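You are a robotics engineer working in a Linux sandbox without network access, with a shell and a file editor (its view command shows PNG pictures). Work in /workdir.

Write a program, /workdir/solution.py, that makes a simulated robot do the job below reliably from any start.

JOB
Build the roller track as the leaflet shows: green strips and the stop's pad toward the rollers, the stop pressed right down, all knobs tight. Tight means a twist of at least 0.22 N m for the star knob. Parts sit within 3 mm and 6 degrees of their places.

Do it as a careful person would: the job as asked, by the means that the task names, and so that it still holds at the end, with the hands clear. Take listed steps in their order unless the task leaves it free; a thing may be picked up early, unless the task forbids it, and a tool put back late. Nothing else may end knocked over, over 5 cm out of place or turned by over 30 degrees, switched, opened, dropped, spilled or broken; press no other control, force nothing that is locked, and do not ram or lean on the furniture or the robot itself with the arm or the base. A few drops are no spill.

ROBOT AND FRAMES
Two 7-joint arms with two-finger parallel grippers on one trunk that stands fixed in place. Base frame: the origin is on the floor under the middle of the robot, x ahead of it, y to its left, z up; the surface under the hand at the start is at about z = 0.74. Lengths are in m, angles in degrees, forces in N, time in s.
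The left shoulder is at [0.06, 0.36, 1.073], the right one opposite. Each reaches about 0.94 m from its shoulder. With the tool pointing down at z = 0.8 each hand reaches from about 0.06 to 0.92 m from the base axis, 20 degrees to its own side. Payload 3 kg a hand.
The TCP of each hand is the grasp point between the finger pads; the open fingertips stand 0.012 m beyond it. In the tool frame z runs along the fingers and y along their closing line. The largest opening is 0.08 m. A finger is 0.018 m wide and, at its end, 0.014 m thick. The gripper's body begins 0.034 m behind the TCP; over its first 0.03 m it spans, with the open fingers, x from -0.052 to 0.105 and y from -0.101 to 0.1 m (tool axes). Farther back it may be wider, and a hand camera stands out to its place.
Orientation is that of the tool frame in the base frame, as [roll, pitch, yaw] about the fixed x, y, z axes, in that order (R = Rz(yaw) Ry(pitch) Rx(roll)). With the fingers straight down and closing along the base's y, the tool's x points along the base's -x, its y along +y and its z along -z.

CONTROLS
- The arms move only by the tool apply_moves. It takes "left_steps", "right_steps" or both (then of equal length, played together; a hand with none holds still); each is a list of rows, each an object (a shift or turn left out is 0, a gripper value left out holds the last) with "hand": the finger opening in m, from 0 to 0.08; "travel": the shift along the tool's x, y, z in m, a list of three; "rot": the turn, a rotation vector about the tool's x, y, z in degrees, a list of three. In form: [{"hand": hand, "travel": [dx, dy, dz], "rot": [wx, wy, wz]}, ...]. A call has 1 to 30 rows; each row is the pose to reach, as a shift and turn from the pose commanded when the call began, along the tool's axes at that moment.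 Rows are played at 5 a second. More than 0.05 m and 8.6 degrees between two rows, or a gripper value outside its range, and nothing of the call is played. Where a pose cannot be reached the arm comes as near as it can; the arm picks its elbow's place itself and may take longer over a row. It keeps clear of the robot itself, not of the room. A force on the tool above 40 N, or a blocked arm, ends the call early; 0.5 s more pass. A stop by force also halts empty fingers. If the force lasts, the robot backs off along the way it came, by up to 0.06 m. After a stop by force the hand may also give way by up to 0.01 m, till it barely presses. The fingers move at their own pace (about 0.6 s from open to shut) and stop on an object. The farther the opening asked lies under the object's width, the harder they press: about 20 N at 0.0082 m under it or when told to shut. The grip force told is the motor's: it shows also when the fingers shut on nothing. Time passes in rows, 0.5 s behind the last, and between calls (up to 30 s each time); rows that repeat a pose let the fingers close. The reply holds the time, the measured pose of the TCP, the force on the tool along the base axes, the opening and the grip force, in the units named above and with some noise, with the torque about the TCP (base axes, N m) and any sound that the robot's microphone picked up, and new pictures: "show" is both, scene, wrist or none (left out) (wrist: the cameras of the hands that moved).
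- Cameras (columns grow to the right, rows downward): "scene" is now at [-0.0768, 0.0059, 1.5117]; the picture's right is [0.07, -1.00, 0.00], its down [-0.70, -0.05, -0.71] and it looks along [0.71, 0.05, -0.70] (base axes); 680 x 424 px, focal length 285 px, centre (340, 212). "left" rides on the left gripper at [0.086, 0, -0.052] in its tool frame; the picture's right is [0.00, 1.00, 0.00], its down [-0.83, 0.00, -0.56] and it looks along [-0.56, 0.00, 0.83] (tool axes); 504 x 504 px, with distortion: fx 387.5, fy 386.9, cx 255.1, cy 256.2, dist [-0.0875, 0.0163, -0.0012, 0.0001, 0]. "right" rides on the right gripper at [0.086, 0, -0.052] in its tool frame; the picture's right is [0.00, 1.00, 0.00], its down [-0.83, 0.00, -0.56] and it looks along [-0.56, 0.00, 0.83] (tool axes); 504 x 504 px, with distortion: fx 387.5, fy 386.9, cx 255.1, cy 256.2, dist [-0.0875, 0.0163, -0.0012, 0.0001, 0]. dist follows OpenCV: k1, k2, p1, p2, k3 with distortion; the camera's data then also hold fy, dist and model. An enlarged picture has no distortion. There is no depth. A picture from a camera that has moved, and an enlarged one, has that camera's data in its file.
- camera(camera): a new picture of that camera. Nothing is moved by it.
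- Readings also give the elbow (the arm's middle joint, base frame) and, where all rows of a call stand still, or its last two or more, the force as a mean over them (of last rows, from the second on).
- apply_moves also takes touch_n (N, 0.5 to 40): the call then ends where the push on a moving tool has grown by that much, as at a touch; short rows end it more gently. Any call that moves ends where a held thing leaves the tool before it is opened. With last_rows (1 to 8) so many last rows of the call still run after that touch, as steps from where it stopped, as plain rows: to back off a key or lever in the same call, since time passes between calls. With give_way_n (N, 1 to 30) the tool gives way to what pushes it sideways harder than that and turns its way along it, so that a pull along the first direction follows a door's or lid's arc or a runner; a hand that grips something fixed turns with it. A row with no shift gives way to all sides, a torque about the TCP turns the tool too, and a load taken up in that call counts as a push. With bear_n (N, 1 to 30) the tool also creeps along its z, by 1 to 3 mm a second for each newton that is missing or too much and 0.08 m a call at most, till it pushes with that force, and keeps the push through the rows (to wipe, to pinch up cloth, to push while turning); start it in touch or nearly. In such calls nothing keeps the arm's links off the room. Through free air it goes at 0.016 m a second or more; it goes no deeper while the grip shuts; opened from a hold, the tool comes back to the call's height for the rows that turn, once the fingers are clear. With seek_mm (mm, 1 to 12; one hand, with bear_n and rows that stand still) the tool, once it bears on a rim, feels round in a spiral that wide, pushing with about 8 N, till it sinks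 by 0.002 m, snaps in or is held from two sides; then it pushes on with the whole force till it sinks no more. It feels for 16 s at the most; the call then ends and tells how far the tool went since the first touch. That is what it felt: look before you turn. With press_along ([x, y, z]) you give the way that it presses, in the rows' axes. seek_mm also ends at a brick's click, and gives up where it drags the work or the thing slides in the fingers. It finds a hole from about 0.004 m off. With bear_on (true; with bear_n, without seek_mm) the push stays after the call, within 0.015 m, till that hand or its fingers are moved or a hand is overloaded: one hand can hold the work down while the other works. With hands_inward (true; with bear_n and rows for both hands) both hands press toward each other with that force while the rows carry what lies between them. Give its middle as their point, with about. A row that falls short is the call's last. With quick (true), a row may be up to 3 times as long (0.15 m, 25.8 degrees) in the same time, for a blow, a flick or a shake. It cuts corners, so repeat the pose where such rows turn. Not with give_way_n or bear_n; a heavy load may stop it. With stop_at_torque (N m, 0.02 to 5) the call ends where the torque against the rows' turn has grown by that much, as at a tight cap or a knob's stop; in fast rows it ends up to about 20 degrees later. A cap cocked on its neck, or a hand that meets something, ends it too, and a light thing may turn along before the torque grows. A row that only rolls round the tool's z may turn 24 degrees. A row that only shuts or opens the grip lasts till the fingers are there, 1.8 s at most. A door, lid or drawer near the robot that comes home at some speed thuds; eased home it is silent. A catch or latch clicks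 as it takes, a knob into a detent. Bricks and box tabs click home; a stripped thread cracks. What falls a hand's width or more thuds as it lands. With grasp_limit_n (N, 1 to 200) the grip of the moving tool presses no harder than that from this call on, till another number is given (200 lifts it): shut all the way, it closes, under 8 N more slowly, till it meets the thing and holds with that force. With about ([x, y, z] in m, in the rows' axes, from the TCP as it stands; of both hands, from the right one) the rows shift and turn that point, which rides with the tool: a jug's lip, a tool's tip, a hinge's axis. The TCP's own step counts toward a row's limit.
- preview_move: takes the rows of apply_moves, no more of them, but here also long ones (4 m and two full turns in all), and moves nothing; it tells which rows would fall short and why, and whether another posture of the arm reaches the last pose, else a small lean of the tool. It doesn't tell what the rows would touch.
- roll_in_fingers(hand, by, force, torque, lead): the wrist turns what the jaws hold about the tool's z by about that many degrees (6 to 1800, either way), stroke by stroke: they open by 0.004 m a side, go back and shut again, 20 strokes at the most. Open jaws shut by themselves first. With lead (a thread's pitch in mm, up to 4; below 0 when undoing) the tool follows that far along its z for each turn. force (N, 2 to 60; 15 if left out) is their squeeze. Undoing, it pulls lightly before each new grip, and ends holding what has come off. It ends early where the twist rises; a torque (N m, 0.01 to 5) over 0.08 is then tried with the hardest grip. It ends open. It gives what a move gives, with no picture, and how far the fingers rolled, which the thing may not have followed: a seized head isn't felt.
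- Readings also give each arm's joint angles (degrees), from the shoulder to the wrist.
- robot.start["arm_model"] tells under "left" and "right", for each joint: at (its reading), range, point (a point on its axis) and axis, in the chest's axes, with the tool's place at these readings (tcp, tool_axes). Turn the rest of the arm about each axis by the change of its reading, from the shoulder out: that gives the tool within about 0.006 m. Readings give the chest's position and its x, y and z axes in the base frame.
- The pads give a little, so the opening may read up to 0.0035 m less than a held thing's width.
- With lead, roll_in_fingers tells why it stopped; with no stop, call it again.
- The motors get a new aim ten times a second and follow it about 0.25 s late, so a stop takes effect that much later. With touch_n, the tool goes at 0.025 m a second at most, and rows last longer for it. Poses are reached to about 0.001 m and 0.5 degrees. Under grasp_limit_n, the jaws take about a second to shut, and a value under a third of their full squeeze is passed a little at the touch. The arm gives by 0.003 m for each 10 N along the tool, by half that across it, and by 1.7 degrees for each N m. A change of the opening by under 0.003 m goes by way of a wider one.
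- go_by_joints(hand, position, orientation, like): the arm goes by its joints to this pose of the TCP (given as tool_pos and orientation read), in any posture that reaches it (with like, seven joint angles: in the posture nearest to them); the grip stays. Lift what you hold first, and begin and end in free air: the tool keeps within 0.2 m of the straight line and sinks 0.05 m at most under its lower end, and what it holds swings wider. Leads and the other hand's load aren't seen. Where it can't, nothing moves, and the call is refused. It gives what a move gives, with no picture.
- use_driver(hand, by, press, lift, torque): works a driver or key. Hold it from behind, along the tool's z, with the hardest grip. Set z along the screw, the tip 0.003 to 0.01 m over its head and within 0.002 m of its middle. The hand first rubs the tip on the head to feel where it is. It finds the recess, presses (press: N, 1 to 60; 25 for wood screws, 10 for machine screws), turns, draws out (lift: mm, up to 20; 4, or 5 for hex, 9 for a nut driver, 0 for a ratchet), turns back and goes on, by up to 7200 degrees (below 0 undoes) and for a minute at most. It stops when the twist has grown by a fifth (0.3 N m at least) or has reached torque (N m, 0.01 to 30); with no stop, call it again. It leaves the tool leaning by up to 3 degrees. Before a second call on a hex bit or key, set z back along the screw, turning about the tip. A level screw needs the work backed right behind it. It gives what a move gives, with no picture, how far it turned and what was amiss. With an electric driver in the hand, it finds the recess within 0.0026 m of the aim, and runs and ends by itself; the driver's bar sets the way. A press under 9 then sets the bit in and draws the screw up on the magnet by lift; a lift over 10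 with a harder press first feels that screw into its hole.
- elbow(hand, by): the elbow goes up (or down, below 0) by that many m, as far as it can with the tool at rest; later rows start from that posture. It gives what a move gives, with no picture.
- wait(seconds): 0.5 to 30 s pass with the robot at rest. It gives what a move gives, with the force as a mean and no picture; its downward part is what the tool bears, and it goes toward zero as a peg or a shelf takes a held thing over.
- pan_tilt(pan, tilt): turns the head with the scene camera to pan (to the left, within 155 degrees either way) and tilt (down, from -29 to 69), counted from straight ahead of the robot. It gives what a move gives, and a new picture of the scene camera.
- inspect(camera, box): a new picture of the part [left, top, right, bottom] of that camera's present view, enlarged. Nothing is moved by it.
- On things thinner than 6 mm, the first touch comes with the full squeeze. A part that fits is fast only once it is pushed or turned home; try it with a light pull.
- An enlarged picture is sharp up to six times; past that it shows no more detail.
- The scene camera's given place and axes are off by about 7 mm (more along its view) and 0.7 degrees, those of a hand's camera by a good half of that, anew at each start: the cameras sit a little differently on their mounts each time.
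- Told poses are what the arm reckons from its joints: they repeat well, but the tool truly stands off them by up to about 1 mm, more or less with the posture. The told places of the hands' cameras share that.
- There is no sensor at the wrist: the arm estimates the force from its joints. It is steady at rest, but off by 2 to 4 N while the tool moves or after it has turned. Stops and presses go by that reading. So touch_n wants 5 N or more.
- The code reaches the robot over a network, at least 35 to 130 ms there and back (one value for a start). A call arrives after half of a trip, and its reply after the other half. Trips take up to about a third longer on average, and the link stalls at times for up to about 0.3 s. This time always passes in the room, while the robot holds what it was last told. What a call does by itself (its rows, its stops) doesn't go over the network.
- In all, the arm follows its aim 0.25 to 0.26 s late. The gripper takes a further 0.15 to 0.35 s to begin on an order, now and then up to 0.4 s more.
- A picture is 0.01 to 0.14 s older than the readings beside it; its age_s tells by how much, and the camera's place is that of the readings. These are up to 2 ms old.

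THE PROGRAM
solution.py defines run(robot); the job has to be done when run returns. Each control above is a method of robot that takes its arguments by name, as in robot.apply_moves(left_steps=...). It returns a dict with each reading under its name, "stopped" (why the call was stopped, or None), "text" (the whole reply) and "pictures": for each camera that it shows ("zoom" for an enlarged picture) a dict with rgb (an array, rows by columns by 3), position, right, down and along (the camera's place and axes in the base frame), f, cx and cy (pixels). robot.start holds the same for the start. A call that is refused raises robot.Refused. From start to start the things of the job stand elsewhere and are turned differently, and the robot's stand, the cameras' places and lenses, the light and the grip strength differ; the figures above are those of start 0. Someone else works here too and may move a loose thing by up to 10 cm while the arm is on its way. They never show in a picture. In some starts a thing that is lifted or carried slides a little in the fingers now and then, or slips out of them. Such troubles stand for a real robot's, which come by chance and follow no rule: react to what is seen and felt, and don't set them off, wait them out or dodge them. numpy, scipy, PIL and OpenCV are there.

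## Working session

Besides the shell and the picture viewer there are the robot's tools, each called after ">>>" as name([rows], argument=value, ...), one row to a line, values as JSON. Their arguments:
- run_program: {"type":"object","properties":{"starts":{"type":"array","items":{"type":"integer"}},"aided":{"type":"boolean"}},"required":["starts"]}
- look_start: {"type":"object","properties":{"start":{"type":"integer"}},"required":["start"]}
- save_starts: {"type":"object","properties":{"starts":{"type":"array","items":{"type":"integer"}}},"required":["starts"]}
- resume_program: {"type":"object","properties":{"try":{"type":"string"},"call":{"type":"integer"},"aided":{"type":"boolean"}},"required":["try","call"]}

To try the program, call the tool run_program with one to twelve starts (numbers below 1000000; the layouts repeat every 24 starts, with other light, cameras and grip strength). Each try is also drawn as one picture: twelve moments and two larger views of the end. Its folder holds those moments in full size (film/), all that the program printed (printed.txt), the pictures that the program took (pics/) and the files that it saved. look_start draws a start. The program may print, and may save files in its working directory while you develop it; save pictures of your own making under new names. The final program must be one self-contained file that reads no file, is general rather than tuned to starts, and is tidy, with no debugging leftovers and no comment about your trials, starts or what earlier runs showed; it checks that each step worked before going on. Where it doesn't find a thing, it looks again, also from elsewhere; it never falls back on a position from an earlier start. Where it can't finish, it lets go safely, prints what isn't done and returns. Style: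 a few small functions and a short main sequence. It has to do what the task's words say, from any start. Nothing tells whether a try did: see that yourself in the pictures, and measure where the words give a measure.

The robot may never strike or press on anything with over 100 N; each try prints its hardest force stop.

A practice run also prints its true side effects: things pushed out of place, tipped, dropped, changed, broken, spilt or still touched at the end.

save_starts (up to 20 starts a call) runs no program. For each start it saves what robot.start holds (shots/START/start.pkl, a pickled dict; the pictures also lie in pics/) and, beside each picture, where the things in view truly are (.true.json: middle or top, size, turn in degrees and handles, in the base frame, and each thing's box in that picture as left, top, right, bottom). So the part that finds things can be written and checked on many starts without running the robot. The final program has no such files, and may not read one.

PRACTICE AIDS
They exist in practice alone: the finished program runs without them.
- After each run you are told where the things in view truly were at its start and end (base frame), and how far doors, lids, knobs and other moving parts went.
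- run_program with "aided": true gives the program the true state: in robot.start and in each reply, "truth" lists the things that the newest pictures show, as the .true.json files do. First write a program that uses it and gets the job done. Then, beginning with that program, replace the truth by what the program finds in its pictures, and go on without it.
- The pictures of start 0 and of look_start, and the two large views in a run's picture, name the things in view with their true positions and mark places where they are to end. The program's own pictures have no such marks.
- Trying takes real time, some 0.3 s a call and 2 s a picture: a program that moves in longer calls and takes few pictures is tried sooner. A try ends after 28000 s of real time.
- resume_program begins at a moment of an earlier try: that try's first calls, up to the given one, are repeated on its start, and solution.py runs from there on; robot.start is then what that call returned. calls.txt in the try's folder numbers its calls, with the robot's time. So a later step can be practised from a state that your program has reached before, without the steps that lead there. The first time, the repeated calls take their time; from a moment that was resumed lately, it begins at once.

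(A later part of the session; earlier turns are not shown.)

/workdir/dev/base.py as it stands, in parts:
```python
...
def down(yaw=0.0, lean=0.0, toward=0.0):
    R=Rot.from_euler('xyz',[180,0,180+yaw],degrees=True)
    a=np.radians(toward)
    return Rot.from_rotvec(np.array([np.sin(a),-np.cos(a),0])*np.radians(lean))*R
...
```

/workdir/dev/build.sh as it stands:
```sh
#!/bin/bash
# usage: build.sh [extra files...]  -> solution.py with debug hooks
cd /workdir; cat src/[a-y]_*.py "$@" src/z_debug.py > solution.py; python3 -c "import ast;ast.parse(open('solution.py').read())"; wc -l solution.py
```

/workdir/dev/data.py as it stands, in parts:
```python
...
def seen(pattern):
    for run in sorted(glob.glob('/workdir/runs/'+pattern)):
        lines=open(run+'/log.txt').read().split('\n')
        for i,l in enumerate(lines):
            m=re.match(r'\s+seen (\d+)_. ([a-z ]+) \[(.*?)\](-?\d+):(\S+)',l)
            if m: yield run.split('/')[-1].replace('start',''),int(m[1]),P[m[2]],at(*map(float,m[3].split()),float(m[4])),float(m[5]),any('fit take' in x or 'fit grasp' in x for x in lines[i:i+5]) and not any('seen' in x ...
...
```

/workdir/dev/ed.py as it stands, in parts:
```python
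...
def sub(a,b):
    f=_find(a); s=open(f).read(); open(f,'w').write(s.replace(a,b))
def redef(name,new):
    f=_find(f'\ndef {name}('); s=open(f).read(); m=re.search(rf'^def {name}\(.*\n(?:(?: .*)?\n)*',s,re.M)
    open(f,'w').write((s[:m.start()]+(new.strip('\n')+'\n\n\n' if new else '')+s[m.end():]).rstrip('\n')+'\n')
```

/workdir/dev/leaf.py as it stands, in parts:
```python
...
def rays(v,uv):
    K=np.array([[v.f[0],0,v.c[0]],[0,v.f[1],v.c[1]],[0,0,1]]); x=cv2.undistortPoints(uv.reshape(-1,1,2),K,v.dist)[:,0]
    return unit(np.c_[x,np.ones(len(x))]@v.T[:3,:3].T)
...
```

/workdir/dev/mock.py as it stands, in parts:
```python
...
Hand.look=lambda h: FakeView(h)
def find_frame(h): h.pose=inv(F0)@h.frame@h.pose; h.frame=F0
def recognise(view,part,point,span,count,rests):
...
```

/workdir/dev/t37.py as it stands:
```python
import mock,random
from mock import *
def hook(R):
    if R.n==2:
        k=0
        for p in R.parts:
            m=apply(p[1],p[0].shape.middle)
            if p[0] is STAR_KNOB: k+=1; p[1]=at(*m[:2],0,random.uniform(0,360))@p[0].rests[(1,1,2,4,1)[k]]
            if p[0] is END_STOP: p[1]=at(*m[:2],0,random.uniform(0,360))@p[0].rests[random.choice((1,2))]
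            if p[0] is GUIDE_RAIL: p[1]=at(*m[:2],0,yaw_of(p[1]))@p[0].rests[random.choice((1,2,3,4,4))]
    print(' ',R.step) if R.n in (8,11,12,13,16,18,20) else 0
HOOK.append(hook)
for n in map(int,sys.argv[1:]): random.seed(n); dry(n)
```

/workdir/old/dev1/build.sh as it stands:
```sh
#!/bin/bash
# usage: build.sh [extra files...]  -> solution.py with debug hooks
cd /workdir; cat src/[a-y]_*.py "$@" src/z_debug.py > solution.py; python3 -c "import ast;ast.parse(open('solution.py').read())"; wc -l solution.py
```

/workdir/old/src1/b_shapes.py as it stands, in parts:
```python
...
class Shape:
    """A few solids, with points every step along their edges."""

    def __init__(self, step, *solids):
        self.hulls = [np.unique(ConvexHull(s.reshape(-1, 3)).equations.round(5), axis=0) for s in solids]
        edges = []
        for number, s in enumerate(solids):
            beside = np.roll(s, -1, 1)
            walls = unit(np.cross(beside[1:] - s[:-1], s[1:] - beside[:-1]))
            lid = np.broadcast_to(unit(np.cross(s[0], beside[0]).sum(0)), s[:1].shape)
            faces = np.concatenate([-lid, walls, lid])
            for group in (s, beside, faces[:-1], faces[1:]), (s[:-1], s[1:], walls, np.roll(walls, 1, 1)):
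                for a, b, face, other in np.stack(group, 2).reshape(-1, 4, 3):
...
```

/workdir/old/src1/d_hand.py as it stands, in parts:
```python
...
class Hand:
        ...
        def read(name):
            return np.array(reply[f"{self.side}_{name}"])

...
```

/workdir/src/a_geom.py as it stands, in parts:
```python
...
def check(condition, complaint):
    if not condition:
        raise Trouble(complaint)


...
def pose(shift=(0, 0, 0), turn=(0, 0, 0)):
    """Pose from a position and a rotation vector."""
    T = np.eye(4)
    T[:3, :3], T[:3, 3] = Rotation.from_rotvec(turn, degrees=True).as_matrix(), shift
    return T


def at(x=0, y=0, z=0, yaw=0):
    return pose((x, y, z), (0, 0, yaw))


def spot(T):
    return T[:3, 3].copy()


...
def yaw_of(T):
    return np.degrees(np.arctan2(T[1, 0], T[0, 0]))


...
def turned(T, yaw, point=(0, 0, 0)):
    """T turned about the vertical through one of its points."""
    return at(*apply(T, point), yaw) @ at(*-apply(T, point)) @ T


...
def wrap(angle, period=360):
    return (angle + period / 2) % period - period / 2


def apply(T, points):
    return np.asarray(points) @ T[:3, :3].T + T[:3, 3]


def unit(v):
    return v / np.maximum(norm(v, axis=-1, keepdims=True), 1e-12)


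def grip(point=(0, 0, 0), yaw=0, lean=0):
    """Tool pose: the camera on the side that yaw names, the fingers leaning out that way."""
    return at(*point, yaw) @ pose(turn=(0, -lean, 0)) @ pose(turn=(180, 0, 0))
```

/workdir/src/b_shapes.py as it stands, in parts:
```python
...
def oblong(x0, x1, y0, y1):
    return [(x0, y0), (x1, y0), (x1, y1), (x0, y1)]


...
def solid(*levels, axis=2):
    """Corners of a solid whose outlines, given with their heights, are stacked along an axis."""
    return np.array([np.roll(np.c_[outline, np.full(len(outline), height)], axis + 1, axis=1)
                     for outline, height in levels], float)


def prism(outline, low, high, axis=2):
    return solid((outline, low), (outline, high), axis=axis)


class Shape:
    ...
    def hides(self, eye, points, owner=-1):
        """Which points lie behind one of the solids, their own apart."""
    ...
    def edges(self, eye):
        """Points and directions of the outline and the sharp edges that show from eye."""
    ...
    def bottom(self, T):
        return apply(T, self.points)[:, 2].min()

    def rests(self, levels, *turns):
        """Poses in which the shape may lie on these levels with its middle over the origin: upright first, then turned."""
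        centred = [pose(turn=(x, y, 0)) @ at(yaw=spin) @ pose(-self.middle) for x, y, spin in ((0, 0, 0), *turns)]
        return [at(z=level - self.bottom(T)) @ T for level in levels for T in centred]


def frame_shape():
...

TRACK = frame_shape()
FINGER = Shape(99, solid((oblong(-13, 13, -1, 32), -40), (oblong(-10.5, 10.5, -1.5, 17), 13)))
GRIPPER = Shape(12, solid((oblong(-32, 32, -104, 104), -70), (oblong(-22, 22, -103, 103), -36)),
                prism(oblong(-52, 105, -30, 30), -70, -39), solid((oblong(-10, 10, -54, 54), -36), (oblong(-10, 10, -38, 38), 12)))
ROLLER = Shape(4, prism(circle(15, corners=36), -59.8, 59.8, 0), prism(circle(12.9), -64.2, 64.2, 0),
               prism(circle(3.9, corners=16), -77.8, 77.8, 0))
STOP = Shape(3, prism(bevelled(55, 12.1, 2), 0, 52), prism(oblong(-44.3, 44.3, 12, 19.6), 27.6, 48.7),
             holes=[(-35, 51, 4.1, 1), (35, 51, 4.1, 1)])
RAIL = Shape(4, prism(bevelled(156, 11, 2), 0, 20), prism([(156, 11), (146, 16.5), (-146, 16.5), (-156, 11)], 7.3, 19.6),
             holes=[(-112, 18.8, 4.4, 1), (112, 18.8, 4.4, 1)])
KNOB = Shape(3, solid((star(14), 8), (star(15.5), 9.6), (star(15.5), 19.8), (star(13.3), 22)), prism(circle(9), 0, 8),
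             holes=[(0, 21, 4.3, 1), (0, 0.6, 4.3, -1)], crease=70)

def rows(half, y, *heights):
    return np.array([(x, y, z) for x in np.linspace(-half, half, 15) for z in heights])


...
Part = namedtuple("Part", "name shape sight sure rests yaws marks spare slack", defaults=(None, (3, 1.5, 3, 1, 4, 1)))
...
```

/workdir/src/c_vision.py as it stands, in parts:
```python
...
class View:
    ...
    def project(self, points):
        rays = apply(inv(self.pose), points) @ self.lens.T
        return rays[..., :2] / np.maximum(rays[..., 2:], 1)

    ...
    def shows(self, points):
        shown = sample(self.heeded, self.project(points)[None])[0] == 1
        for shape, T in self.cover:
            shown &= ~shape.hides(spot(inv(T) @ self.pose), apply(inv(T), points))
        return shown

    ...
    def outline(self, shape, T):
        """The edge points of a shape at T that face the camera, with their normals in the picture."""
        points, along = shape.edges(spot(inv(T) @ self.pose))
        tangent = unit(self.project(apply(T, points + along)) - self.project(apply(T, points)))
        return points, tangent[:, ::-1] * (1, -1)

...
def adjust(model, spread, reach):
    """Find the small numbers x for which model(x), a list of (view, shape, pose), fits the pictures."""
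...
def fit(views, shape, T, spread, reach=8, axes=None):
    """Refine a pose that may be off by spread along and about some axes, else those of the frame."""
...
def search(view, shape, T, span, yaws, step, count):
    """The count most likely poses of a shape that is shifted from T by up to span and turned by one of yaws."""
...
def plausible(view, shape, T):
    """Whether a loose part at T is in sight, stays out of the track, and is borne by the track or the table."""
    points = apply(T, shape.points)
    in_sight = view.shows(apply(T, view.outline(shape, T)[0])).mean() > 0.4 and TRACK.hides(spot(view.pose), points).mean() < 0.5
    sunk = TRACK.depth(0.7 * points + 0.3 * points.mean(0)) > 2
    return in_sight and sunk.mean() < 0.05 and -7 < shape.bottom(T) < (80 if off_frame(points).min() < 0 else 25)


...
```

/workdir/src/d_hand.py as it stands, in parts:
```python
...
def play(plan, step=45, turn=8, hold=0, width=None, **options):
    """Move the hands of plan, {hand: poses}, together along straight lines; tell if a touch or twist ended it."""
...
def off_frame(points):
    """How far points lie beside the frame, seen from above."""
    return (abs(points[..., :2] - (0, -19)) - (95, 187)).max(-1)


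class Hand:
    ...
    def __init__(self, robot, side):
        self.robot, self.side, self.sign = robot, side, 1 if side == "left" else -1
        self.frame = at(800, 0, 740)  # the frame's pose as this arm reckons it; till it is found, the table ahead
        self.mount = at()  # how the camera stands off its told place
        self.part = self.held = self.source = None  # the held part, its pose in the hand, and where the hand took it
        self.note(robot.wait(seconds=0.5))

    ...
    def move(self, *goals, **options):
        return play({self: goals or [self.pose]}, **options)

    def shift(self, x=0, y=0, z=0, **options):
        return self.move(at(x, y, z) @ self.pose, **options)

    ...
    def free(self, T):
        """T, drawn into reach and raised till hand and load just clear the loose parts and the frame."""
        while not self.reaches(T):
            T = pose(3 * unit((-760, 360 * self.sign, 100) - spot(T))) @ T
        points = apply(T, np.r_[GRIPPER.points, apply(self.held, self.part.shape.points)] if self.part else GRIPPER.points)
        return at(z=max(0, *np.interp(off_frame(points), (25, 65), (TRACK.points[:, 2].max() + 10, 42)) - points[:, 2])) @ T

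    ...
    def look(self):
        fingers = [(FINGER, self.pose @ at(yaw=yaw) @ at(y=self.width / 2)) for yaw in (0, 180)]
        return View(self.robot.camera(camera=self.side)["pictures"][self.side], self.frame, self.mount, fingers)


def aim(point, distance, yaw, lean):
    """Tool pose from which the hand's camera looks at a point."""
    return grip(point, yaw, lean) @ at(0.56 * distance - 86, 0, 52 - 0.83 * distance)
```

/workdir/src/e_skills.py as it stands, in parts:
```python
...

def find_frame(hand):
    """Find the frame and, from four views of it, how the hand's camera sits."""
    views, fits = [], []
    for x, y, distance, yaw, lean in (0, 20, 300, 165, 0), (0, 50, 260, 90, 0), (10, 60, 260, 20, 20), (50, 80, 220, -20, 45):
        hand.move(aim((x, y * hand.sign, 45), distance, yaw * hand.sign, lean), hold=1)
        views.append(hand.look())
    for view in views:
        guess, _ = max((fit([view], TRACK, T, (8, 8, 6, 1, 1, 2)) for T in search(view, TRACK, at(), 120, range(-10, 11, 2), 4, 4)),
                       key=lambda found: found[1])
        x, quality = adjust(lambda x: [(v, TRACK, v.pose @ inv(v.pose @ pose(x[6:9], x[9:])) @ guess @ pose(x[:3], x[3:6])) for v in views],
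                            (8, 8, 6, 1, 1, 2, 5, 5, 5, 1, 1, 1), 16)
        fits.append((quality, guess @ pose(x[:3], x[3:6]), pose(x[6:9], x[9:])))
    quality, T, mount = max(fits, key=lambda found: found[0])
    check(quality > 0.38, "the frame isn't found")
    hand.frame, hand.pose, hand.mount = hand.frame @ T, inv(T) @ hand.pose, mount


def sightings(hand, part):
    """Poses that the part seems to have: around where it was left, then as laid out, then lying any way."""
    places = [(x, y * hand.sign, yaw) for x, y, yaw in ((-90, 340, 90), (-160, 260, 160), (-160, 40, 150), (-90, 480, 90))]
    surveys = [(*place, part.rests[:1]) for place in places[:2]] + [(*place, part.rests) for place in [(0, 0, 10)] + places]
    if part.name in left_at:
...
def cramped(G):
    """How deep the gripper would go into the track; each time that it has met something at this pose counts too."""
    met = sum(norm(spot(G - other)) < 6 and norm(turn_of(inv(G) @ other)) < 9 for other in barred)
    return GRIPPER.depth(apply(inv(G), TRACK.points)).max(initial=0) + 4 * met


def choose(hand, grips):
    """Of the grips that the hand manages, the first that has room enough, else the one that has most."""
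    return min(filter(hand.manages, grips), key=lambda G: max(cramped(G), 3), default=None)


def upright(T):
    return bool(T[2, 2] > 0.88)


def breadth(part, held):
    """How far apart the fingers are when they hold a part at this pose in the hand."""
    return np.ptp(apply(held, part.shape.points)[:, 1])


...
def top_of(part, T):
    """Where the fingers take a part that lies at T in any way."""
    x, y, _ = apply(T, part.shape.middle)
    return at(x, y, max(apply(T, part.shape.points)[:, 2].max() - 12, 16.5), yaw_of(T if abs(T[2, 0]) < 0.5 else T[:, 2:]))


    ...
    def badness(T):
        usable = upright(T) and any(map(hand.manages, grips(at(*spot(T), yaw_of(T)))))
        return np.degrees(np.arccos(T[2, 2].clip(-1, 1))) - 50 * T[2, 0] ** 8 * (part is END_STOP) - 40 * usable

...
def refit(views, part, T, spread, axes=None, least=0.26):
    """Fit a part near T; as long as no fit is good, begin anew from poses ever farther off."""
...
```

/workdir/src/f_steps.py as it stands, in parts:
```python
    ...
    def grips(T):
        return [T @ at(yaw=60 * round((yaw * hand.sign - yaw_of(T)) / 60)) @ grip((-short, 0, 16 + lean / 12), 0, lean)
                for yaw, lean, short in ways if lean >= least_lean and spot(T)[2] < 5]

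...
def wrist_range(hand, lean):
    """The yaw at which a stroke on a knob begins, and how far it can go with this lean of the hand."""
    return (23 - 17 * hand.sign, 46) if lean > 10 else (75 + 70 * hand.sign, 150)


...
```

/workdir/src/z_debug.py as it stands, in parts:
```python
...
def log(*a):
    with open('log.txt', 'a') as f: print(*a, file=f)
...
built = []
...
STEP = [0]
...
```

>>> resume_program(try="028_start55", call=286)

```text
start 55: the program ran to its end; ended at 689 s after 59 calls; force stops 0; side effects: none; picture: runs/042_start55/film.png
truly, at the start (base frame, m): steel roller middle [0.826, 0.338, 0.76], turned -92.0 degrees; steel roller middle [0.823, 0.222, 0.76], turned -92.0 degrees; steel roller middle [0.819, -0.257, 0.76], turned -74.0 degrees; steel roller middle [0.836, -0.313, 0.76], turned -74.0 degrees; brake roller middle [0.825, 0.28, 0.76], turned -92.0 degrees; steel roller middle [0.852, -0.369, 0.76], turned -74.0 degrees; guide rail middle [0.598, 0.239, 0.75], turned -105.0 degrees; guide rail middle [0.592, -0.342, 0.75], turned -98.0 degrees; star knob middle [0.669, -0.423, 0.751], turned -91.0 degrees; star knob middle [0.829, -0.507, 0.751], turned -114.0 degrees; star knob middle [0.788, -0.449, 0.751], turned -96.0 degrees; star knob middle [0.727, -0.465, 0.751], turned -113.0 degrees; end stop middle [0.721, 0.465, 0.766], turned -129.0 degrees; roller cradle middle [0.836, -0.313, 0.749], turned -74.0 degrees
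truly, at the end (base frame, m): steel roller middle [0.827, 0.152, 0.78], turned -90.0 degrees; steel roller middle [0.827, 0.096, 0.78], turned -90.0 degrees; steel roller middle [0.827, -0.128, 0.78], turned -90.0 degrees; steel roller middle [0.828, -0.016, 0.78], turned -90.0 degrees; brake roller middle [0.828, -0.072, 0.78], turned -90.0 degrees; steel roller middle [0.826, 0.04, 0.78], turned -90.0 degrees; guide rail middle [0.903, 0.012, 0.8], turned 90.0 degrees; guide rail middle [0.751, 0.012, 0.8], turned -90.0 degrees; star knob middle [0.669, -0.423, 0.751], turned -91.0 degrees; star knob middle [0.829, -0.507, 0.751], turned -114.0 degrees; star knob middle [0.788, -0.449, 0.751], turned -96.0 degrees; star knob middle [0.727, -0.465, 0.751], turned -113.0 degrees; end stop middle [0.827, -0.174, 0.802], turned -90.0 degrees; roller cradle middle [0.836, -0.313, 0.749], turned -74.0 degrees; roller cradle middle [0.825, 0.282, 0.749], turned -92.0 degrees
fit_near_rail: the fingers don't get round the rail
Not done: pass_knob, start_knob, tighten_knob
```

```bash
cd /workdir; dev/lb 042_start55 0 330 | cut -c1-160
```

```text
 #1 l 544.6 [-51.7 199.4 214.9] 90 0.3 F [-1.4 0.4 1.8] w 79.7 0.1
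 #2 r 545.7 [-49.9 10.8 119.9] -90 0.4 F [-3.8 1.2 -0.1] w 0 24
 #289 r 547 [-76.6 -0.6 121.6] -89.9 0.3 F [-4.4 1.1 -0.1] w 4 0
 #290 r 549.1 [-77 0.1 181.3] -89.9 0.3 F [-2.5 1.2 0] w 4 0
STEP 12 fit_near_rail right call 290 17:46:45
 #291 l 551.5 [-199.2 399.4 260] 89.9 0.2 F [-1.7 -0.1 0.3] w 79.7 0.1
 #292 r 552.8 [-77.1 -0.6 199.8] -89.9 0.3 F [-3.3 1.2 0.4] w 79.9 0.1
 #293 r 555.5 [-200.1 -400 259.4] -89.9 0.1 F [-3 0.4 -0.1] w 79.9 0.1
 #294 r 559.3 [-160.4 -174.5 253.3] -0.2 25.5 F [-2.9 0.2 -1.7] w 79.9 0
 seen 0295_r rail
 #296 r 569.8 [-156 -187.3 332] -90.1 25.2 F [-3 2.3 -1.9] w 79.9 0
 seen 0297_r rail [-128.1 -94.5 0.4]-96:0.98
 #298 r 603.8 [-212.2 -94.6 236.9] 0 45.4 F [-1.4 -0.2 -1.5] w 79.9 0.1
 seen 0299_r rail [-127.9 -95.3 0.2]-96:0.96
 #300 r 607.1 [-110.5 -97.3 109.5] -5.8 0.3 F [-1.1 1.6 -1.3] w 79.9 0.1
 way up 0301_r up+1:0.85 up-1:0.57 kept
 #302 r 611.8 [-122.7 -71.3 62.8] -95.8 0.4 F [-4.2 1.6 0.1] w 33.7 0
 #303 r 613.5 [-121.5 -71.5 45.1] -95.8 0.4 F [0 -0.6 0.1] w 33.7 0 TOUCH
 #304 r 614.6 [-122.3 -71.7 44.3] -95.8 0.6 F [-0.7 0.2 0.7] w 33.7 0.1 TOUCH
 #305 l 616.3 [-200.5 400.2 260] 89.9 0.2 F [-3 0.4 1] w 79.7 0
 #306 l 617.8 [-200.3 400.2 319.6] 89.9 0.2 F [-0.7 0.6 -0.5] w 79.7 0
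 #307 r 619 [-123.2 -71.5 45.1] -95.8 0.2 F [-1.9 0.4 2.7] w 37.3 0
 #308 r 620.3 [-122.9 -71.4 104.6] -95.8 0.2 F [0.8 -0.7 0.3] w 37.6 0.1
 #309 l 621.2 [-199.6 400.1 259.9] 89.9 0.2 F [-0.5 0.4 1.3] w 79.7 0.1
 #310 r 622.9 [-122.9 -72 200.2] -95.8 0.3 F [1.5 0.4 0.3] w 79.6 0.1
 #311 r 624.6 [-200.1 -400.9 260.2] -90.1 0.1 F [0.7 0.4 0.3] w 79.6 0.1
 #312 r 628.4 [-212.4 -95.2 236.7] 0 45 F [1.5 -0.2 0] w 79.6 0.1
 seen 0313_r rail [-128.1 -94.8 -0.2]-96:0.96
 #314 r 631.8 [-111 -96.4 110.7] -5.8 0.2 F [4.9 0.1 -1.5] w 79.6 0.1
 way up 0315_r up+1:0.86 up-1:0.51 kept
 #316 r 639 [-104.1 -95.2 83.1] 179.9 24.2 F [-7.1 -0.4 4.7] w 0 25.3
 #317 r 642 [-103 -95 25.2] 179.9 24.4 F [1.9 -0.1 2.1] w 0 25.5
 #318 r 644.5 [-161.6 -94.5 21.1] 179.9 24.2 F [0.8 -0.6 1.4] w 0 25.7
 #319 r 645.5 [-161.8 -95.3 79.9] 179.9 24.2 F [1.4 0.8 -1.1] w 0 25.5
 #320 r 649.9 [-153.6 -90.1 252.9] -95.9 25.1 F [5.9 2.2 -5.5] w 79.7 0
 seen 0321_r rail [-188.6 -94.5 -0.1]-92:0.99
 #322 r 654.6 [-170.6 -95.7 107.1] -1.6 0.2 F [9.5 0.8 -4.3] w 79.7 0.1
 way up 0323_r up+1:0.98 up-1:0.64 kept
 #324 r 659.1 [-185.2 -94.4 62.3] -91.9 0.2 F [5.9 2 -5.1] w 42.7 0
 #325 r 661.5 [-185.8 -94.5 16.1] -91.8 0.2 F [1.3 0 1.7] w 42.7 0
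  grasp 0326_r RAIL n2 d [-0.3 0 -0.3] [0 0 -0.1] at [-188.9 -94.4 -0.4] [-0.1 0 -91.9] q 0.93
 #327 r 663.4 [-185.5 -94.3 16.5] -91.8 0.2 F [0.3 -2.5 2.2] w 27.4 33.1
 #328 l 665.1 [-79 237 260.7] 90.1 0.2 F [-2.1 -0.1 2] w 79.7 0
 #329 l 666.1 [-79.3 187 215.6] 90.1 0.1 F [-1.8 1.1 1.7] w 79.7 0
 #330 r 669.7 [-76.4 0.3 119.8] -89.9 0.3 F [1.2 -0.8 -1.2] w 27.4 32.9
```

```bash
cd /workdir && cat dev/kn2.py | head -30; python3 dev/kn2.py '036_*' 3 | cut -c1-200 | head -60
```

```text
import sys,re,glob,numpy as np
for f in sorted(glob.glob(f'/workdir/runs/{sys.argv[1]}/log.txt')):
    steps={}; cur=None
    for l in open(f):
        if l.startswith('STEP'):
            cur=steps.setdefault(l.split()[1],[]) if 'tighten' in l else None; prev=None; y0=None; mv=None
        if cur is None: continue
        m=re.search(r'#(\d+).*yaw (\S+) .* F \[(.*?)\] M \[(.*?)\] w (\S+)',l)
        if m and float(m[5])<38: mv=f"{(y0-float(m[2]))%360:3.0f}°{float(m[4].split()[2]):+.2f}"+('T' if 'TWIST' in l else ' ')
        elif m: y0=float(m[2])
        m=re.search(r'see_knob.* at \[(.*?)\] \[(.*?)\] q (\S+)',l)
        if m:
            y=float(m[2].split()[2]); d=0 if prev is None else (prev-y+15)%60-15; prev=y
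            cur.append(f"{mv} d{d:+3.0f}")
    for k,v in steps.items(): print(f[-12:-8].strip('trs'),k,len(v),' |'.join(v[-int(sys.argv[2]):]))
100 15 20  46°+0.26  d+25 | 46°+0.31  d +1 | 30°+0.19  d +2
100 17 15  34°-0.08T d +9 |  2°+0.01T d +0 |  1°+0.45T d -0
100 19 17  18°+0.08T d +8 | 20°+0.12T d -0 | 19°+0.07T d +1
100 21 20  18°-0.28T d+17 | 46°+0.36T d -0 | 30°+0.39  d -0
101 15 20  45°+0.25  d+27 | 45°+0.26  d +2 | 30°+0.35  d +0
101 17 16  87°-0.02T d+27 |126°-0.03T d +4 | 17°+0.02T d +1
101 19 16  11°-0.09T d+10 | 14°+0.23T d +0 | 12°+0.12T d +0
101 21 20  46°+0.03  d+19 | 46°+0.21  d +0 | 29°+0.32  d +0
102 15 30  22°-0.01T d -5 | 21°-0.14T d -1 | 21°-0.03T d +0
102 17 17  72°-0.27T d -6 |  3°-0.29T d +4 |  4°-0.27T d +1
102 19 16  99°-0.43T d+31 |  1°+0.23T d +0 |  2°-0.06T d +0
103 15 20   8°-0.31T d +5 | 14°+0.12T d +1 | 11°-0.31T d +0
103 17 19   1°+0.12T d +5 |  2°-0.43T d +1 |  3°-0.19T d +1
103 19 18  14°-0.45T d+10 | 16°-0.45T d +2 | 16°-0.25T d +0
103 21 21  26°-0.22T d+11 | 28°+0.54T d +1 | 28°+0.08T d -0
104 15 25  46°+0.46  d+30 |  8°-0.02T d +0 |  9°+0.17T d +1
104 17 18  36°-0.13T d +7 |  1°+0.11T d +1 |  3°-0.49T d +2
104 19 17  17°+0.10T d+17 | 13°-0.16T d +3 | 14°-0.19T d +1
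104 21 20  25°-0.16T d+28 | 27°+0.13T d -1 | 27°-0.16T d +2
105 15 25  46°+0.20  d+23 | 45°+0.26  d +0 | 30°+0.01  d +1
105 17 16 150°+0.29  d+23 |150°-0.01  d +3 | 30°-0.12  d -0
105 19 16  47°+0.22T d +9 | 44°-0.05T d +2 | 17°+0.19T d +0
105 21 25  45°+0.22  d+11 | 46°+0.65T d +0 | 30°-0.05  d -2
106 15 20  44°-0.62T d+20 | 11°-0.26T d +4 | 15°-0.11T d +0
106 17 28  15°-0.41T d -1 | 16°+0.11T d +2 | 17°-0.31T d +1
106 19 17  95°-0.26T d +8 |  2°-0.34T d -0 |  3°-0.19T d -0
106 21 25  45°+0.43T d+17 |  9°+0.19T d -0 | 29°+0.43  d +0
107 15 25  21°+0.15T d+14 | 22°+0.06T d +0 | 23°+0.01T d -0
107 17 18   7°-0.26T d+10 | 10°-0.01T d +3 | 13°-0.11T d -0
107 19 17  16°-0.32T d +8 | 18°-0.31T d +0 | 17°-0.09T d +2
107 21 22  35°-0.50T d +4 |  1°+0.24T d +2 |  1°-0.02T d +1
96 15 20  45°+0.46T d+24 | 10°+0.39T d +3 | 12°-0.12T d +0
96 17 17  27°-0.30T d +8 |  1°+0.14T d +3 |360°+0.49T d +3
96 19 16  90°-0.04T d+30 | 13°-0.29T d +4 | 17°-0.30T d +4
96 21 21  20°-0.22T d +4 | 23°+0.53T d +2 | 29°+0.00T d +0
97 15 21  10°-0.03T d+10 | 14°+0.15T d +4 | 29°+0.36  d +0
97 17 18   3°-0.07T d +6 |  5°-0.41T d +1 |  8°-0.21T d +3
97 19 16  95°-0.39T d+33 | 11°-0.35T d +1 | 13°+0.14T d +2
97 21 20  27°-0.58T d+19 |  1°+0.05T d +0 |  0°+0.01T d +0
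98 15 20  45°-0.04T d+13 | 45°+0.54  d +1 | 30°+0.19  d +0
98 17 17  40°+0.03T d+42 |  3°-0.30T d +4 |  7°-0.10T d +3
98 19 17  30°-0.27T d +8 |  7°-0.19T d -0 |  3°-0.20T d +0
98 21 26  22°+0.32T d +5 | 22°+0.32T d +0 | 27°-0.04T d +0
99 15 20  45°-0.12T d+33 | 15°+0.20T d -0 | 30°+0.09  d +1
99 17 19  20°-0.15T d +6 | 20°-0.20T d -1 | 21°+0.17T d +1
99 19 16 150°-0.14  d+26 | 68°-0.11T d +1 |  0°+0.20T d -1
99 21 25  46°+0.04  d+24 | 46°-0.16  d +1 | 20°-0.21T d +0
```

```bash
cd /workdir && cat src/[a-y]_*.py | awk 'length>120{print NR": "length": "$0}' | cut -c1-175
```

```text
109: 138:     """A few solids, with points every step along their edges, and the rims of holes in the first one's top or the second one's bottom."""
163: 123:         """Poses in which the shape may lie on these levels with its middle over the origin: upright first, then turned."""
169: 126:     solids = [prism(oblong(-66, 66, -205.5, -176), 10, 36)] + [prism(oblong(-108, 108, y, y + 36), 0, 8) for y in (-201, 126)]
189: 131:                 prism(oblong(-52, 105, -30, 30), -70, -39), solid((oblong(-10, 10, -54, 54), -36), (oblong(-10, 10, -38, 38), 12)))
194: 121: RAIL = Shape(4, prism(bevelled(156, 11, 2), 0, 20), prism([(156, 11), (146, 16.5), (-146, 16.5), (-156, 11)], 7.3, 19.6),
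204: 131: # sight: from how far the camera sees all of it; sure: the quality of fit that proves it; rests: how it may lie, as laid out first;
214: 158: GUIDE_RAIL = Part("rail", RAIL, 330, 0.55, RAIL.rests((0, 55), *[(roll, 0, 0) for roll in (-53, -90, 90, 180)], *[(0, tilt, 0) for tilt in (9, -9, 18, -18)]),
216: 127: STAR_KNOB = Part("knob", KNOB, 170, 0.45, KNOB.rests((0,), *TUMBLES, (90, 0, 0), (90, 0, 30)) + KNOB.rests((46, 70), *TUMBLES),
232: 128:         self.lens = np.array([[picture["f"], 0, picture["cx"]], [0, picture.get("fy", picture["f"]), picture["cy"]], [0, 0, 1]])
247: 126:         for pixel, distance in zip(self.project(points).round().astype(int).tolist(), norm(points - spot(self.pose), axis=1)):
259: 123:         tests = {"green": green > 1.2 * red, "red": red > 1.6 * green, "yellow": green > 1.27 * blue, "black": green < 0.6}
339: 126:     """For each shift from T, how much of the shape's outline lies on edges; a few points sort out the hopeless ones first."""
344: 135:         u, v, depth = np.float32(camera[:, :3] @ shifts[hopeful].T)[..., None] + np.float32(apply(camera @ T, points[some]).T)[:, None]
379: 129:     in_sight = view.shows(apply(T, view.outline(shape, T)[0])).mean() > 0.4 and TRACK.hides(spot(view.pose), points).mean() < 0.5
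478: 123:         points = apply(T, np.r_[GRIPPER.points, apply(self.held, self.part.shape.points)] if self.part else GRIPPER.points)
479: 124:         return at(z=max(0, *np.interp(off_frame(points), (25, 65), (TRACK.points[:, 2].max() + 10, 42)) - points[:, 2])) @ T
523: 126:     for x, y, distance, yaw, lean in (0, 20, 300, 165, 0), (0, 50, 260, 90, 0), (10, 60, 260, 20, 20), (50, 80, 220, -20, 45):
527: 132:         guess, _ = max((fit([view], TRACK, T, (8, 8, 6, 1, 1, 2)) for T in search(view, TRACK, at(), 120, range(-10, 11, 2), 4, 4)),
529: 140:         x, quality = adjust(lambda x: [(v, TRACK, v.pose @ inv(v.pose @ pose(x[6:9], x[9:])) @ guess @ pose(x[:3], x[3:6])) for v in views],
539: 123:     places = [(x, y * hand.sign, yaw) for x, y, yaw in ((-90, 340, 90), (-160, 260, 160), (-160, 40, 150), (-90, 480, 90))]
540: 124:     surveys = [(*place, part.rests[:1]) for place in places[:2]] + [(*place, part.rests) for place in [(0, 0, 10)] + places]
550: 123:             found.sort(key=lambda seen: (-min(seen[1], part.sure + 0.1), norm(spot(seen[0]) - (-760, 360 * hand.sign, 0))))
587: 146:         G = choose(hand, grips(T) * upright(T) + [grip(middle - (15, 0, 0), yaw * hand.sign, lean) for yaw, lean in ((150, 0), (0, 20), (0, 45))])
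604: 129:     leeway = 2 if part is GUIDE_RAIL and spot(T)[2] < 2 else 5  # a rail's ends are out of view: a long shift may show but little
615: 123:     return at(x, y, max(apply(T, part.shape.points)[:, 2].max() - 12, 16.5), yaw_of(T if abs(T[2, 0]) < 0.5 else T[:, 2:]))
619: 128:     """Ways to lay a part better than it lies at T: how bad the outcome is, and the tool poses to take it and to put it down."""
625: 127:     for G in filter(hand.manages, [top_of(part, T) @ grip(yaw=yaw, lean=lean) for yaw in range(0, 360, 30) for lean in leans]):
632: 123:                     yield badness(put @ held) + 0.8 * drop + 20 * (cramped(G) + cramped(put)) + breadth(part, held), G, put
636: 132:     """The same for a rail: tip it toward the robot with the lower finger between two rollers; once upright, lay it on the table."""
692: 125:         fits += [fit(views, part.shape, axes @ pose(x[:3], x[3:]) @ inv(axes) @ T, spread, reach, axes) for reach in (7, 24)]
701: 132:     """Lower the hands by depth (below 0: raise them), or till they are held up twice in the same place; tell what is left of it."""
793: 132:     holds = [pose(turn=(-hand.sign * (lean - 8) / 4.5, 0, 0)) @ grip((-lean, 0, 2 + lean / 8), 0, lean) for lean in range(8, 40, 2)]
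847: 124:     return grip((hand.sign * (156 + out), 0, 11), -90, 28) @ pose(turn=(-16 * hand.sign, 0, 0)) @ at(0, 40 * hand.sign, -12)
897: 131:         play({hand: [at(y=18 * hand.sign) @ hand.pose, at(-20, 18 * hand.sign, 50) @ hand.pose] for hand in hands}, step=5, hold=1)
938: 125:     """Set a knob on its stud, unless one was left on it, and turn it; let go only if its thread then stands a light pull."""
```

```bash
cd /workdir && cp -r src tmp/src_pre_tidy && python3 - <<'P'
import sys; sys.path.insert(0,'dev')
from ed import *
sub('''"""A few solids, with points every step along their edges, and the rims of holes in the first one's top or the second one's bottom."""''',
'''"""A few solids, with points every step along their edges.

    holes are (x, z, radius, up): rims in the top of the first solid (up 1) or the bottom of the second (up -1).
    """''')
sub('''"""Poses in which the shape may lie on these levels with its middle over the origin: upright first, then turned."""''',
'''"""Poses in which the shape may lie on these levels, over the origin: upright first, then turned."""''')
sub('''    solids = [prism(oblong(-66, 66, -205.5, -176), 10, 36)] + [prism(oblong(-108, 108, y, y + 36), 0, 8) for y in (-201, 126)]
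''','''    """The stop's crosspiece, two feet, two slotted bars, four studs and the stop's two pins."""
    solids = [prism(oblong(-66, 66, -205.5, -176), 10, 36)]
    solids += [prism(oblong(-108, 108, y, y + 36), 0, 8) for y in (-201, 126)]
''')
sub('''TRACK = frame_shape()
''','''TRACK = frame_shape()  # each part is added once it sits
''')
sub('''-70, -39), solid((oblong(-10, 10, -54, 54)''','''-70, -39),
                solid((oblong(-10, 10, -54, 54)''')
sub('''0, 20), prism([(156, 11)''','''0, 20),
             prism([(156, 11)''')
s=open('src/b_shapes.py').read()
i=s.index('# sight: from how far')
s=s[:i]+'''Part = namedtuple("Part", [
    "name", "shape",
    "sight",  # from how far the camera sees all of it
    "sure",  # the quality of fit that proves it
    "rests", "yaws",  # how it may lie, as laid out first, and how it may be turned
    "marks",  # coloured points of its solids
    "spare",  # a place for it that both hands reach
    "slack",  # how far it may be off in the fingers, along and about the tool's axes
], defaults=(None, (3, 1.5, 3, 1, 4, 1)))

RAIL_FALLS = [(roll, 0, 0) for roll in (-53, -90, 90, 180)] + [(0, tilt, 0) for tilt in (9, -9, 18, -18)]
KNOB_FALLS = [(180, 0, 0)] + [(tilt, 0, spin) for tilt in (52, 155, 25) for spin in (0, 30)]
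STEEL_ROLLER = Part("steel roller", ROLLER, 230, 0.39, ROLLER.rests((3, 13, 25, 38), (0, 14, 0), (0, -14, 0)),
                    range(-88, 90, 4), {"grey": marks(50, 0, 0)})
BRAKE_ROLLER = STEEL_ROLLER._replace(name="red roller", marks={"red": marks(50, 0, 0)})
END_STOP = Part("stop", STOP, 200, 0.5, STOP.rests((0, 20, 52), (90, 0, 0), (-75, 0, 0), (0, 90, 0), (0, -90, 0)),
                range(-180, 180, 5), {"yellow": marks(25, 0, 15, 45)}, at(-79, 0, 50, -90))
GUIDE_RAIL = Part("rail", RAIL, 330, 0.55, RAIL.rests((0, 55), *RAIL_FALLS),
                  range(-180, 180, 2), {"grey": marks(100, 0, *range(3, 20, 2)), "green": marks(140, 14.5, 12, 15, 18)})
STAR_KNOB = Part("knob", KNOB, 170, 0.45,
                 KNOB.rests((0,), *KNOB_FALLS, (90, 0, 0), (90, 0, 30)) + KNOB.rests((46, 70), *KNOB_FALLS),
                 range(-180, 180, 15), {}, at(-180), (2, 1, 2, 0.3, 0.3, 0.3))
'''
s=s.replace('def rows(half, y, *heights):','def dots(half, y, *heights):').replace('marks(','dots(')
open('src/b_shapes.py','w').write(s)
sub('''        self.lens = np.array([[picture["f"], 0, picture["cx"]], [0, picture.get("fy", picture["f"]), picture["cy"]], [0, 0, 1]])
''','''        f, cx, cy = picture["f"], picture["cx"], picture["cy"]
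        self.lens = np.array([[f, 0, cx], [0, picture.get("fy", f), cy], [0, 0, 1]])
''')
sub('''        for pixel, distance in zip(self.project(points).round().astype(int).tolist(), norm(points - spot(self.pose), axis=1)):
''','''        pixels = self.project(points).round().astype(int).tolist()
        for pixel, distance in zip(pixels, norm(points - spot(self.pose), axis=1)):
''')
sub('''        tests = {"green": green > 1.2 * red, "red": red > 1.6 * green, "yellow": green > 1.27 * blue, "black": green < 0.6}
''','''        tests = dict(green=green > 1.2 * red, red=red > 1.6 * green, yellow=green > 1.27 * blue, black=green < 0.6)
''')
sub('''"""For each shift from T, how much of the shape's outline lies on edges; a few points sort out the hopeless ones first."""''',
'''"""For each shift from T, how much of the shape's outline lies on edges: by a few points first, then by many."""''')
sub('''        u, v, depth = np.float32(camera[:, :3] @ shifts[hopeful].T)[..., None] + np.float32(apply(camera @ T, points[some]).T)[:, None]
''','''        rays = np.float32(apply(camera @ T, points[some]).T)
        u, v, depth = np.float32(camera[:, :3] @ shifts[hopeful].T)[..., None] + rays[:, None]
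''')
sub('''    in_sight = view.shows(apply(T, view.outline(shape, T)[0])).mean() > 0.4 and TRACK.hides(spot(view.pose), points).mean() < 0.5
''','''    in_sight = view.shows(outline).mean() > 0.4 and TRACK.hides(spot(view.pose), points).mean() < 0.5
''')
sub('''    points = apply(T, shape.points)
    in_sight''','''    points, outline = apply(T, shape.points), apply(T, view.outline(shape, T)[0])
    in_sight''')
sub('''        points = apply(T, np.r_[GRIPPER.points, apply(self.held, self.part.shape.points)] if self.part else GRIPPER.points)
        return at(z=max(0, *np.interp(off_frame(points), (25, 65), (TRACK.points[:, 2].max() + 10, 42)) - points[:, 2])) @ T
''','''        points = apply(T, GRIPPER.points)
        if self.part:
            points = np.r_[points, apply(T @ self.held, self.part.shape.points)]
        clear = np.interp(off_frame(points), (25, 65), (TRACK.points[:, 2].max() + 10, 42))
        return at(z=max(0, *clear - points[:, 2])) @ T
''')
redef('find_frame','''
def find_frame(hand):
    """Find the frame and, from four views of it, how the hand's camera sits."""
    def model(x):
        T, mount = guess @ pose(x[:3], x[3:6]), pose(x[6:9], x[9:])
        return [(view, TRACK, view.pose @ inv(view.pose @ mount) @ T) for view in views]

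    stands = (0, 20, 300, 165, 0), (0, 50, 260, 90, 0), (10, 60, 260, 20, 20), (50, 80, 220, -20, 45)
    views, fits = [], []
    for x, y, distance, yaw, lean in stands:
        hand.move(aim((x, y * hand.sign, 45), distance, yaw * hand.sign, lean), hold=1)
        views.append(hand.look())
    for view in views:
        guesses = search(view, TRACK, at(), 120, range(-10, 11, 2), 4, 4)
        guess, _ = max((fit([view], TRACK, T, (8, 8, 6, 1, 1, 2)) for T in guesses), key=lambda found: found[1])
        x, quality = adjust(model, (8, 8, 6, 1, 1, 2, 5, 5, 5, 1, 1, 1), 16)
        fits.append((quality, guess @ pose(x[:3], x[3:6]), pose(x[6:9], x[9:])))
    quality, T, mount = max(fits, key=lambda found: found[0])
    check(quality > 0.38, "the frame isn't found")
    hand.frame, hand.pose, hand.mount = hand.frame @ T, inv(T) @ hand.pose, mount
''')
sub('''    places = [(x, y * hand.sign, yaw) for x, y, yaw in ((-90, 340, 90), (-160, 260, 160), (-160, 40, 150), (-90, 480, 90))]
    surveys = [(*place, part.rests[:1]) for place in places[:2]] + [(*place, part.rests) for place in [(0, 0, 10)] + places]
''','''    places = np.array([(-90, 340, 90), (-160, 260, 160), (-160, 40, 150), (-90, 480, 90)]) * (1, hand.sign, 1)
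    surveys = [(*place, part.rests[:1]) for place in places[:2]]
    surveys += [(*place, part.rests) for place in [(0, 0, 10), *places]]
''')
sub('''norm(spot(seen[0]) - (-760, 360 * hand.sign, 0))))''','''norm(spot(seen[0]) - hand.base)))''')
sub('''            T = pose(3 * unit((-760, 360 * self.sign, 100) - spot(T))) @ T''','''            T = pose(3 * unit(self.base + (0, 0, 100) - spot(T))) @ T''')
sub('''        self.mount = at()  # how''','''        self.base = np.array([-760, 360 * self.sign, 0])  # below the shoulder
        self.mount = at()  # how''')
sub('''        G = choose(hand, grips(T) * upright(T) + [grip(middle - (15, 0, 0), yaw * hand.sign, lean) for yaw, lean in ((150, 0), (0, 20), (0, 45))])
''','''        others = [grip(middle - (15, 0, 0), yaw * hand.sign, lean) for yaw, lean in ((150, 0), (0, 20), (0, 45))]
        G = choose(hand, grips(T) * upright(T) + others)
''')
sub('''    leeway = 2 if part is GUIDE_RAIL and spot(T)[2] < 2 else 5  # a rail's ends are out of view: a long shift may show but little
''','''    leeway = 2 if part is GUIDE_RAIL and spot(T)[2] < 2 else 5  # with its ends out of view, a rail's shift shows little
''')
sub('''    return at(x, y, max(apply(T, part.shape.points)[:, 2].max() - 12, 16.5), yaw_of(T if abs(T[2, 0]) < 0.5 else T[:, 2:]))
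''','''    top = apply(T, part.shape.points)[:, 2].max()
    return at(x, y, max(top - 12, 16.5), yaw_of(T if abs(T[2, 0]) < 0.5 else T[:, 2:]))
''')
sub('''"""Ways to lay a part better than it lies at T: how bad the outcome is, and the tool poses to take it and to put it down."""''',
'''"""Ways to lay a part better than it lies at T: their cost, and the tool poses to take it and to put it down."""''')
sub('''    for G in filter(hand.manages, [top_of(part, T) @ grip(yaw=yaw, lean=lean) for yaw in range(0, 360, 30) for lean in leans]):
''','''    holds = [top_of(part, T) @ grip(yaw=yaw, lean=lean) for yaw in range(0, 360, 30) for lean in leans]
    for G in filter(hand.manages, holds):
''')
sub('''                    yield badness(put @ held) + 0.8 * drop + 20 * (cramped(G) + cramped(put)) + breadth(part, held), G, put
''','''                    risk = 0.8 * drop + 20 * (cramped(G) + cramped(put)) + breadth(part, held)
                    yield badness(put @ held) + risk, G, put
''')
sub('''"""The same for a rail: tip it toward the robot with the lower finger between two rollers; once upright, lay it on the table."""''',
'''"""The same for a rail: tip it over with the lower finger between two rollers; once upright, lay it on the table."""''')
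sub('''        fits += [fit(views, part.shape, axes @ pose(x[:3], x[3:]) @ inv(axes) @ T, spread, reach, axes) for reach in (7, 24)]
''','''        start = axes @ pose(x[:3], x[3:]) @ inv(axes) @ T
        fits += [fit(views, part.shape, start, spread, reach, axes) for reach in (7, 24)]
''')
sub('''"""Lower the hands by depth (below 0: raise them), or till they are held up twice in the same place; tell what is left of it."""''',
'''"""Lower the hands by depth (below 0: raise them) or till they are held up twice in one place; tell what is left."""''')
sub('''    holds = [pose(turn=(-hand.sign * (lean - 8) / 4.5, 0, 0)) @ grip((-lean, 0, 2 + lean / 8), 0, lean) for lean in range(8, 40, 2)]
''','''    holds = [pose(turn=(-hand.sign * (lean - 8) / 4.5, 0, 0)) @ grip((-lean, 0, 2 + lean / 8), 0, lean)
             for lean in range(8, 40, 2)]
''')
sub('''    return grip((hand.sign * (156 + out), 0, 11), -90, 28) @ pose(turn=(-16 * hand.sign, 0, 0)) @ at(0, 40 * hand.sign, -12)
''','''    fingertip = grip((hand.sign * (156 + out), 0, 11), -90, 28) @ pose(turn=(-16 * hand.sign, 0, 0))
    return fingertip @ at(0, 40 * hand.sign, -12)
''')
sub('''        play({hand: [at(y=18 * hand.sign) @ hand.pose, at(-20, 18 * hand.sign, 50) @ hand.pose] for hand in hands}, step=5, hold=1)
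''','''        play({hand: [at(y=18 * hand.sign), at(-20, 18 * hand.sign, 50)] @ hand.pose for hand in hands}, step=5, hold=1)
''')
sub('''"""Set a knob on its stud, unless one was left on it, and turn it; let go only if its thread then stands a light pull."""''',
'''"""Set a knob on its stud, unless one was left on it, and turn it; let go only if it then stands a light pull."""''')
P
cat src/[a-y]_*.py | awk 'length>120{print NR": "length": "$0}' | cut -c1-175; cat src/[a-y]_*.py | wc -l; cd dev; export OMP_NUM_THREADS=1; (python3 t37.py 3 | tail -7) & python3 mock.py 0 5 11 17; wait; python3 -m pyflakes --version
```

```text
1071
3 402 3069  
    8 pass_stop: left reach [-90 3 191]-156 
    8 pass_stop: left load-steel roller [-79 -38 90]90 
    8 pass_stop: left load-red roller [-79 -38 90]90 
    11 fit_far_rail: left body-frame [-36 56 77]87 
    12 fit_near_rail: right body-frame [-36 0 90]119 
    20 start_knob: right body-rail [-175 -0 26]160
0 250 1763 
5 250 1744 
11 250 1737 
17 250 1766 
python3.13: No module named pyflakes
```

```bash
cd /workdir && cat > tmp/torque.py <<'P'


_tighten = tighten_knob
def tighten_knob(hand, stud, lean):
    _tighten(hand, stud, lean)
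    try:
        T = built[-1][1]
        yaw, sweep = wrist_range(hand, lean); yaw -= 20
        yaw = yaw_of(T) + 60 * round((yaw - yaw_of(T)) / 60)
        G = stud @ grip((0, 0, 19), yaw, lean)
        hand.move(turned(G, 3), hold=1)
        hand.move(G, turn=1, hold=3)
        def mz(): return f"{wrap(yaw - yaw_of(hand.pose)):.1f}:{hand.r[hand.side + '_ft_torque'][2]:+.2f}"
        out = [mz()]
        hand.move(width=0, hold=4); out += ['shut', f'w{hand.width:.1f}', f"{hand.r[hand.side + '_grip_force']:.0f}N", mz()]
        for a in (0.7, 0.7, 1, 1.5):
            hand.move(turned(hand.pose, -a), hold=3); out.append(mz())
        hand.move(width=46, hold=4); out += ['open', mz()]
        T2 = refit([hand.look()], STAR_KNOB, T, (0.7, 0.7, 3, 0.5, 0.5, 5))
        log('TORQUE', STEP[0] - 1, *out, f'moved {wrap(yaw_of(T) - yaw_of(T2), 60):.1f}')
        hand.shift(z=40)
    except Trouble as t:
        log('TORQUE test failed', t)
P
dev/build.sh tmp/torque.py; rm -rf tmp/src_043; cp -r src tmp/src_043
```

```text
1204 solution.py
```

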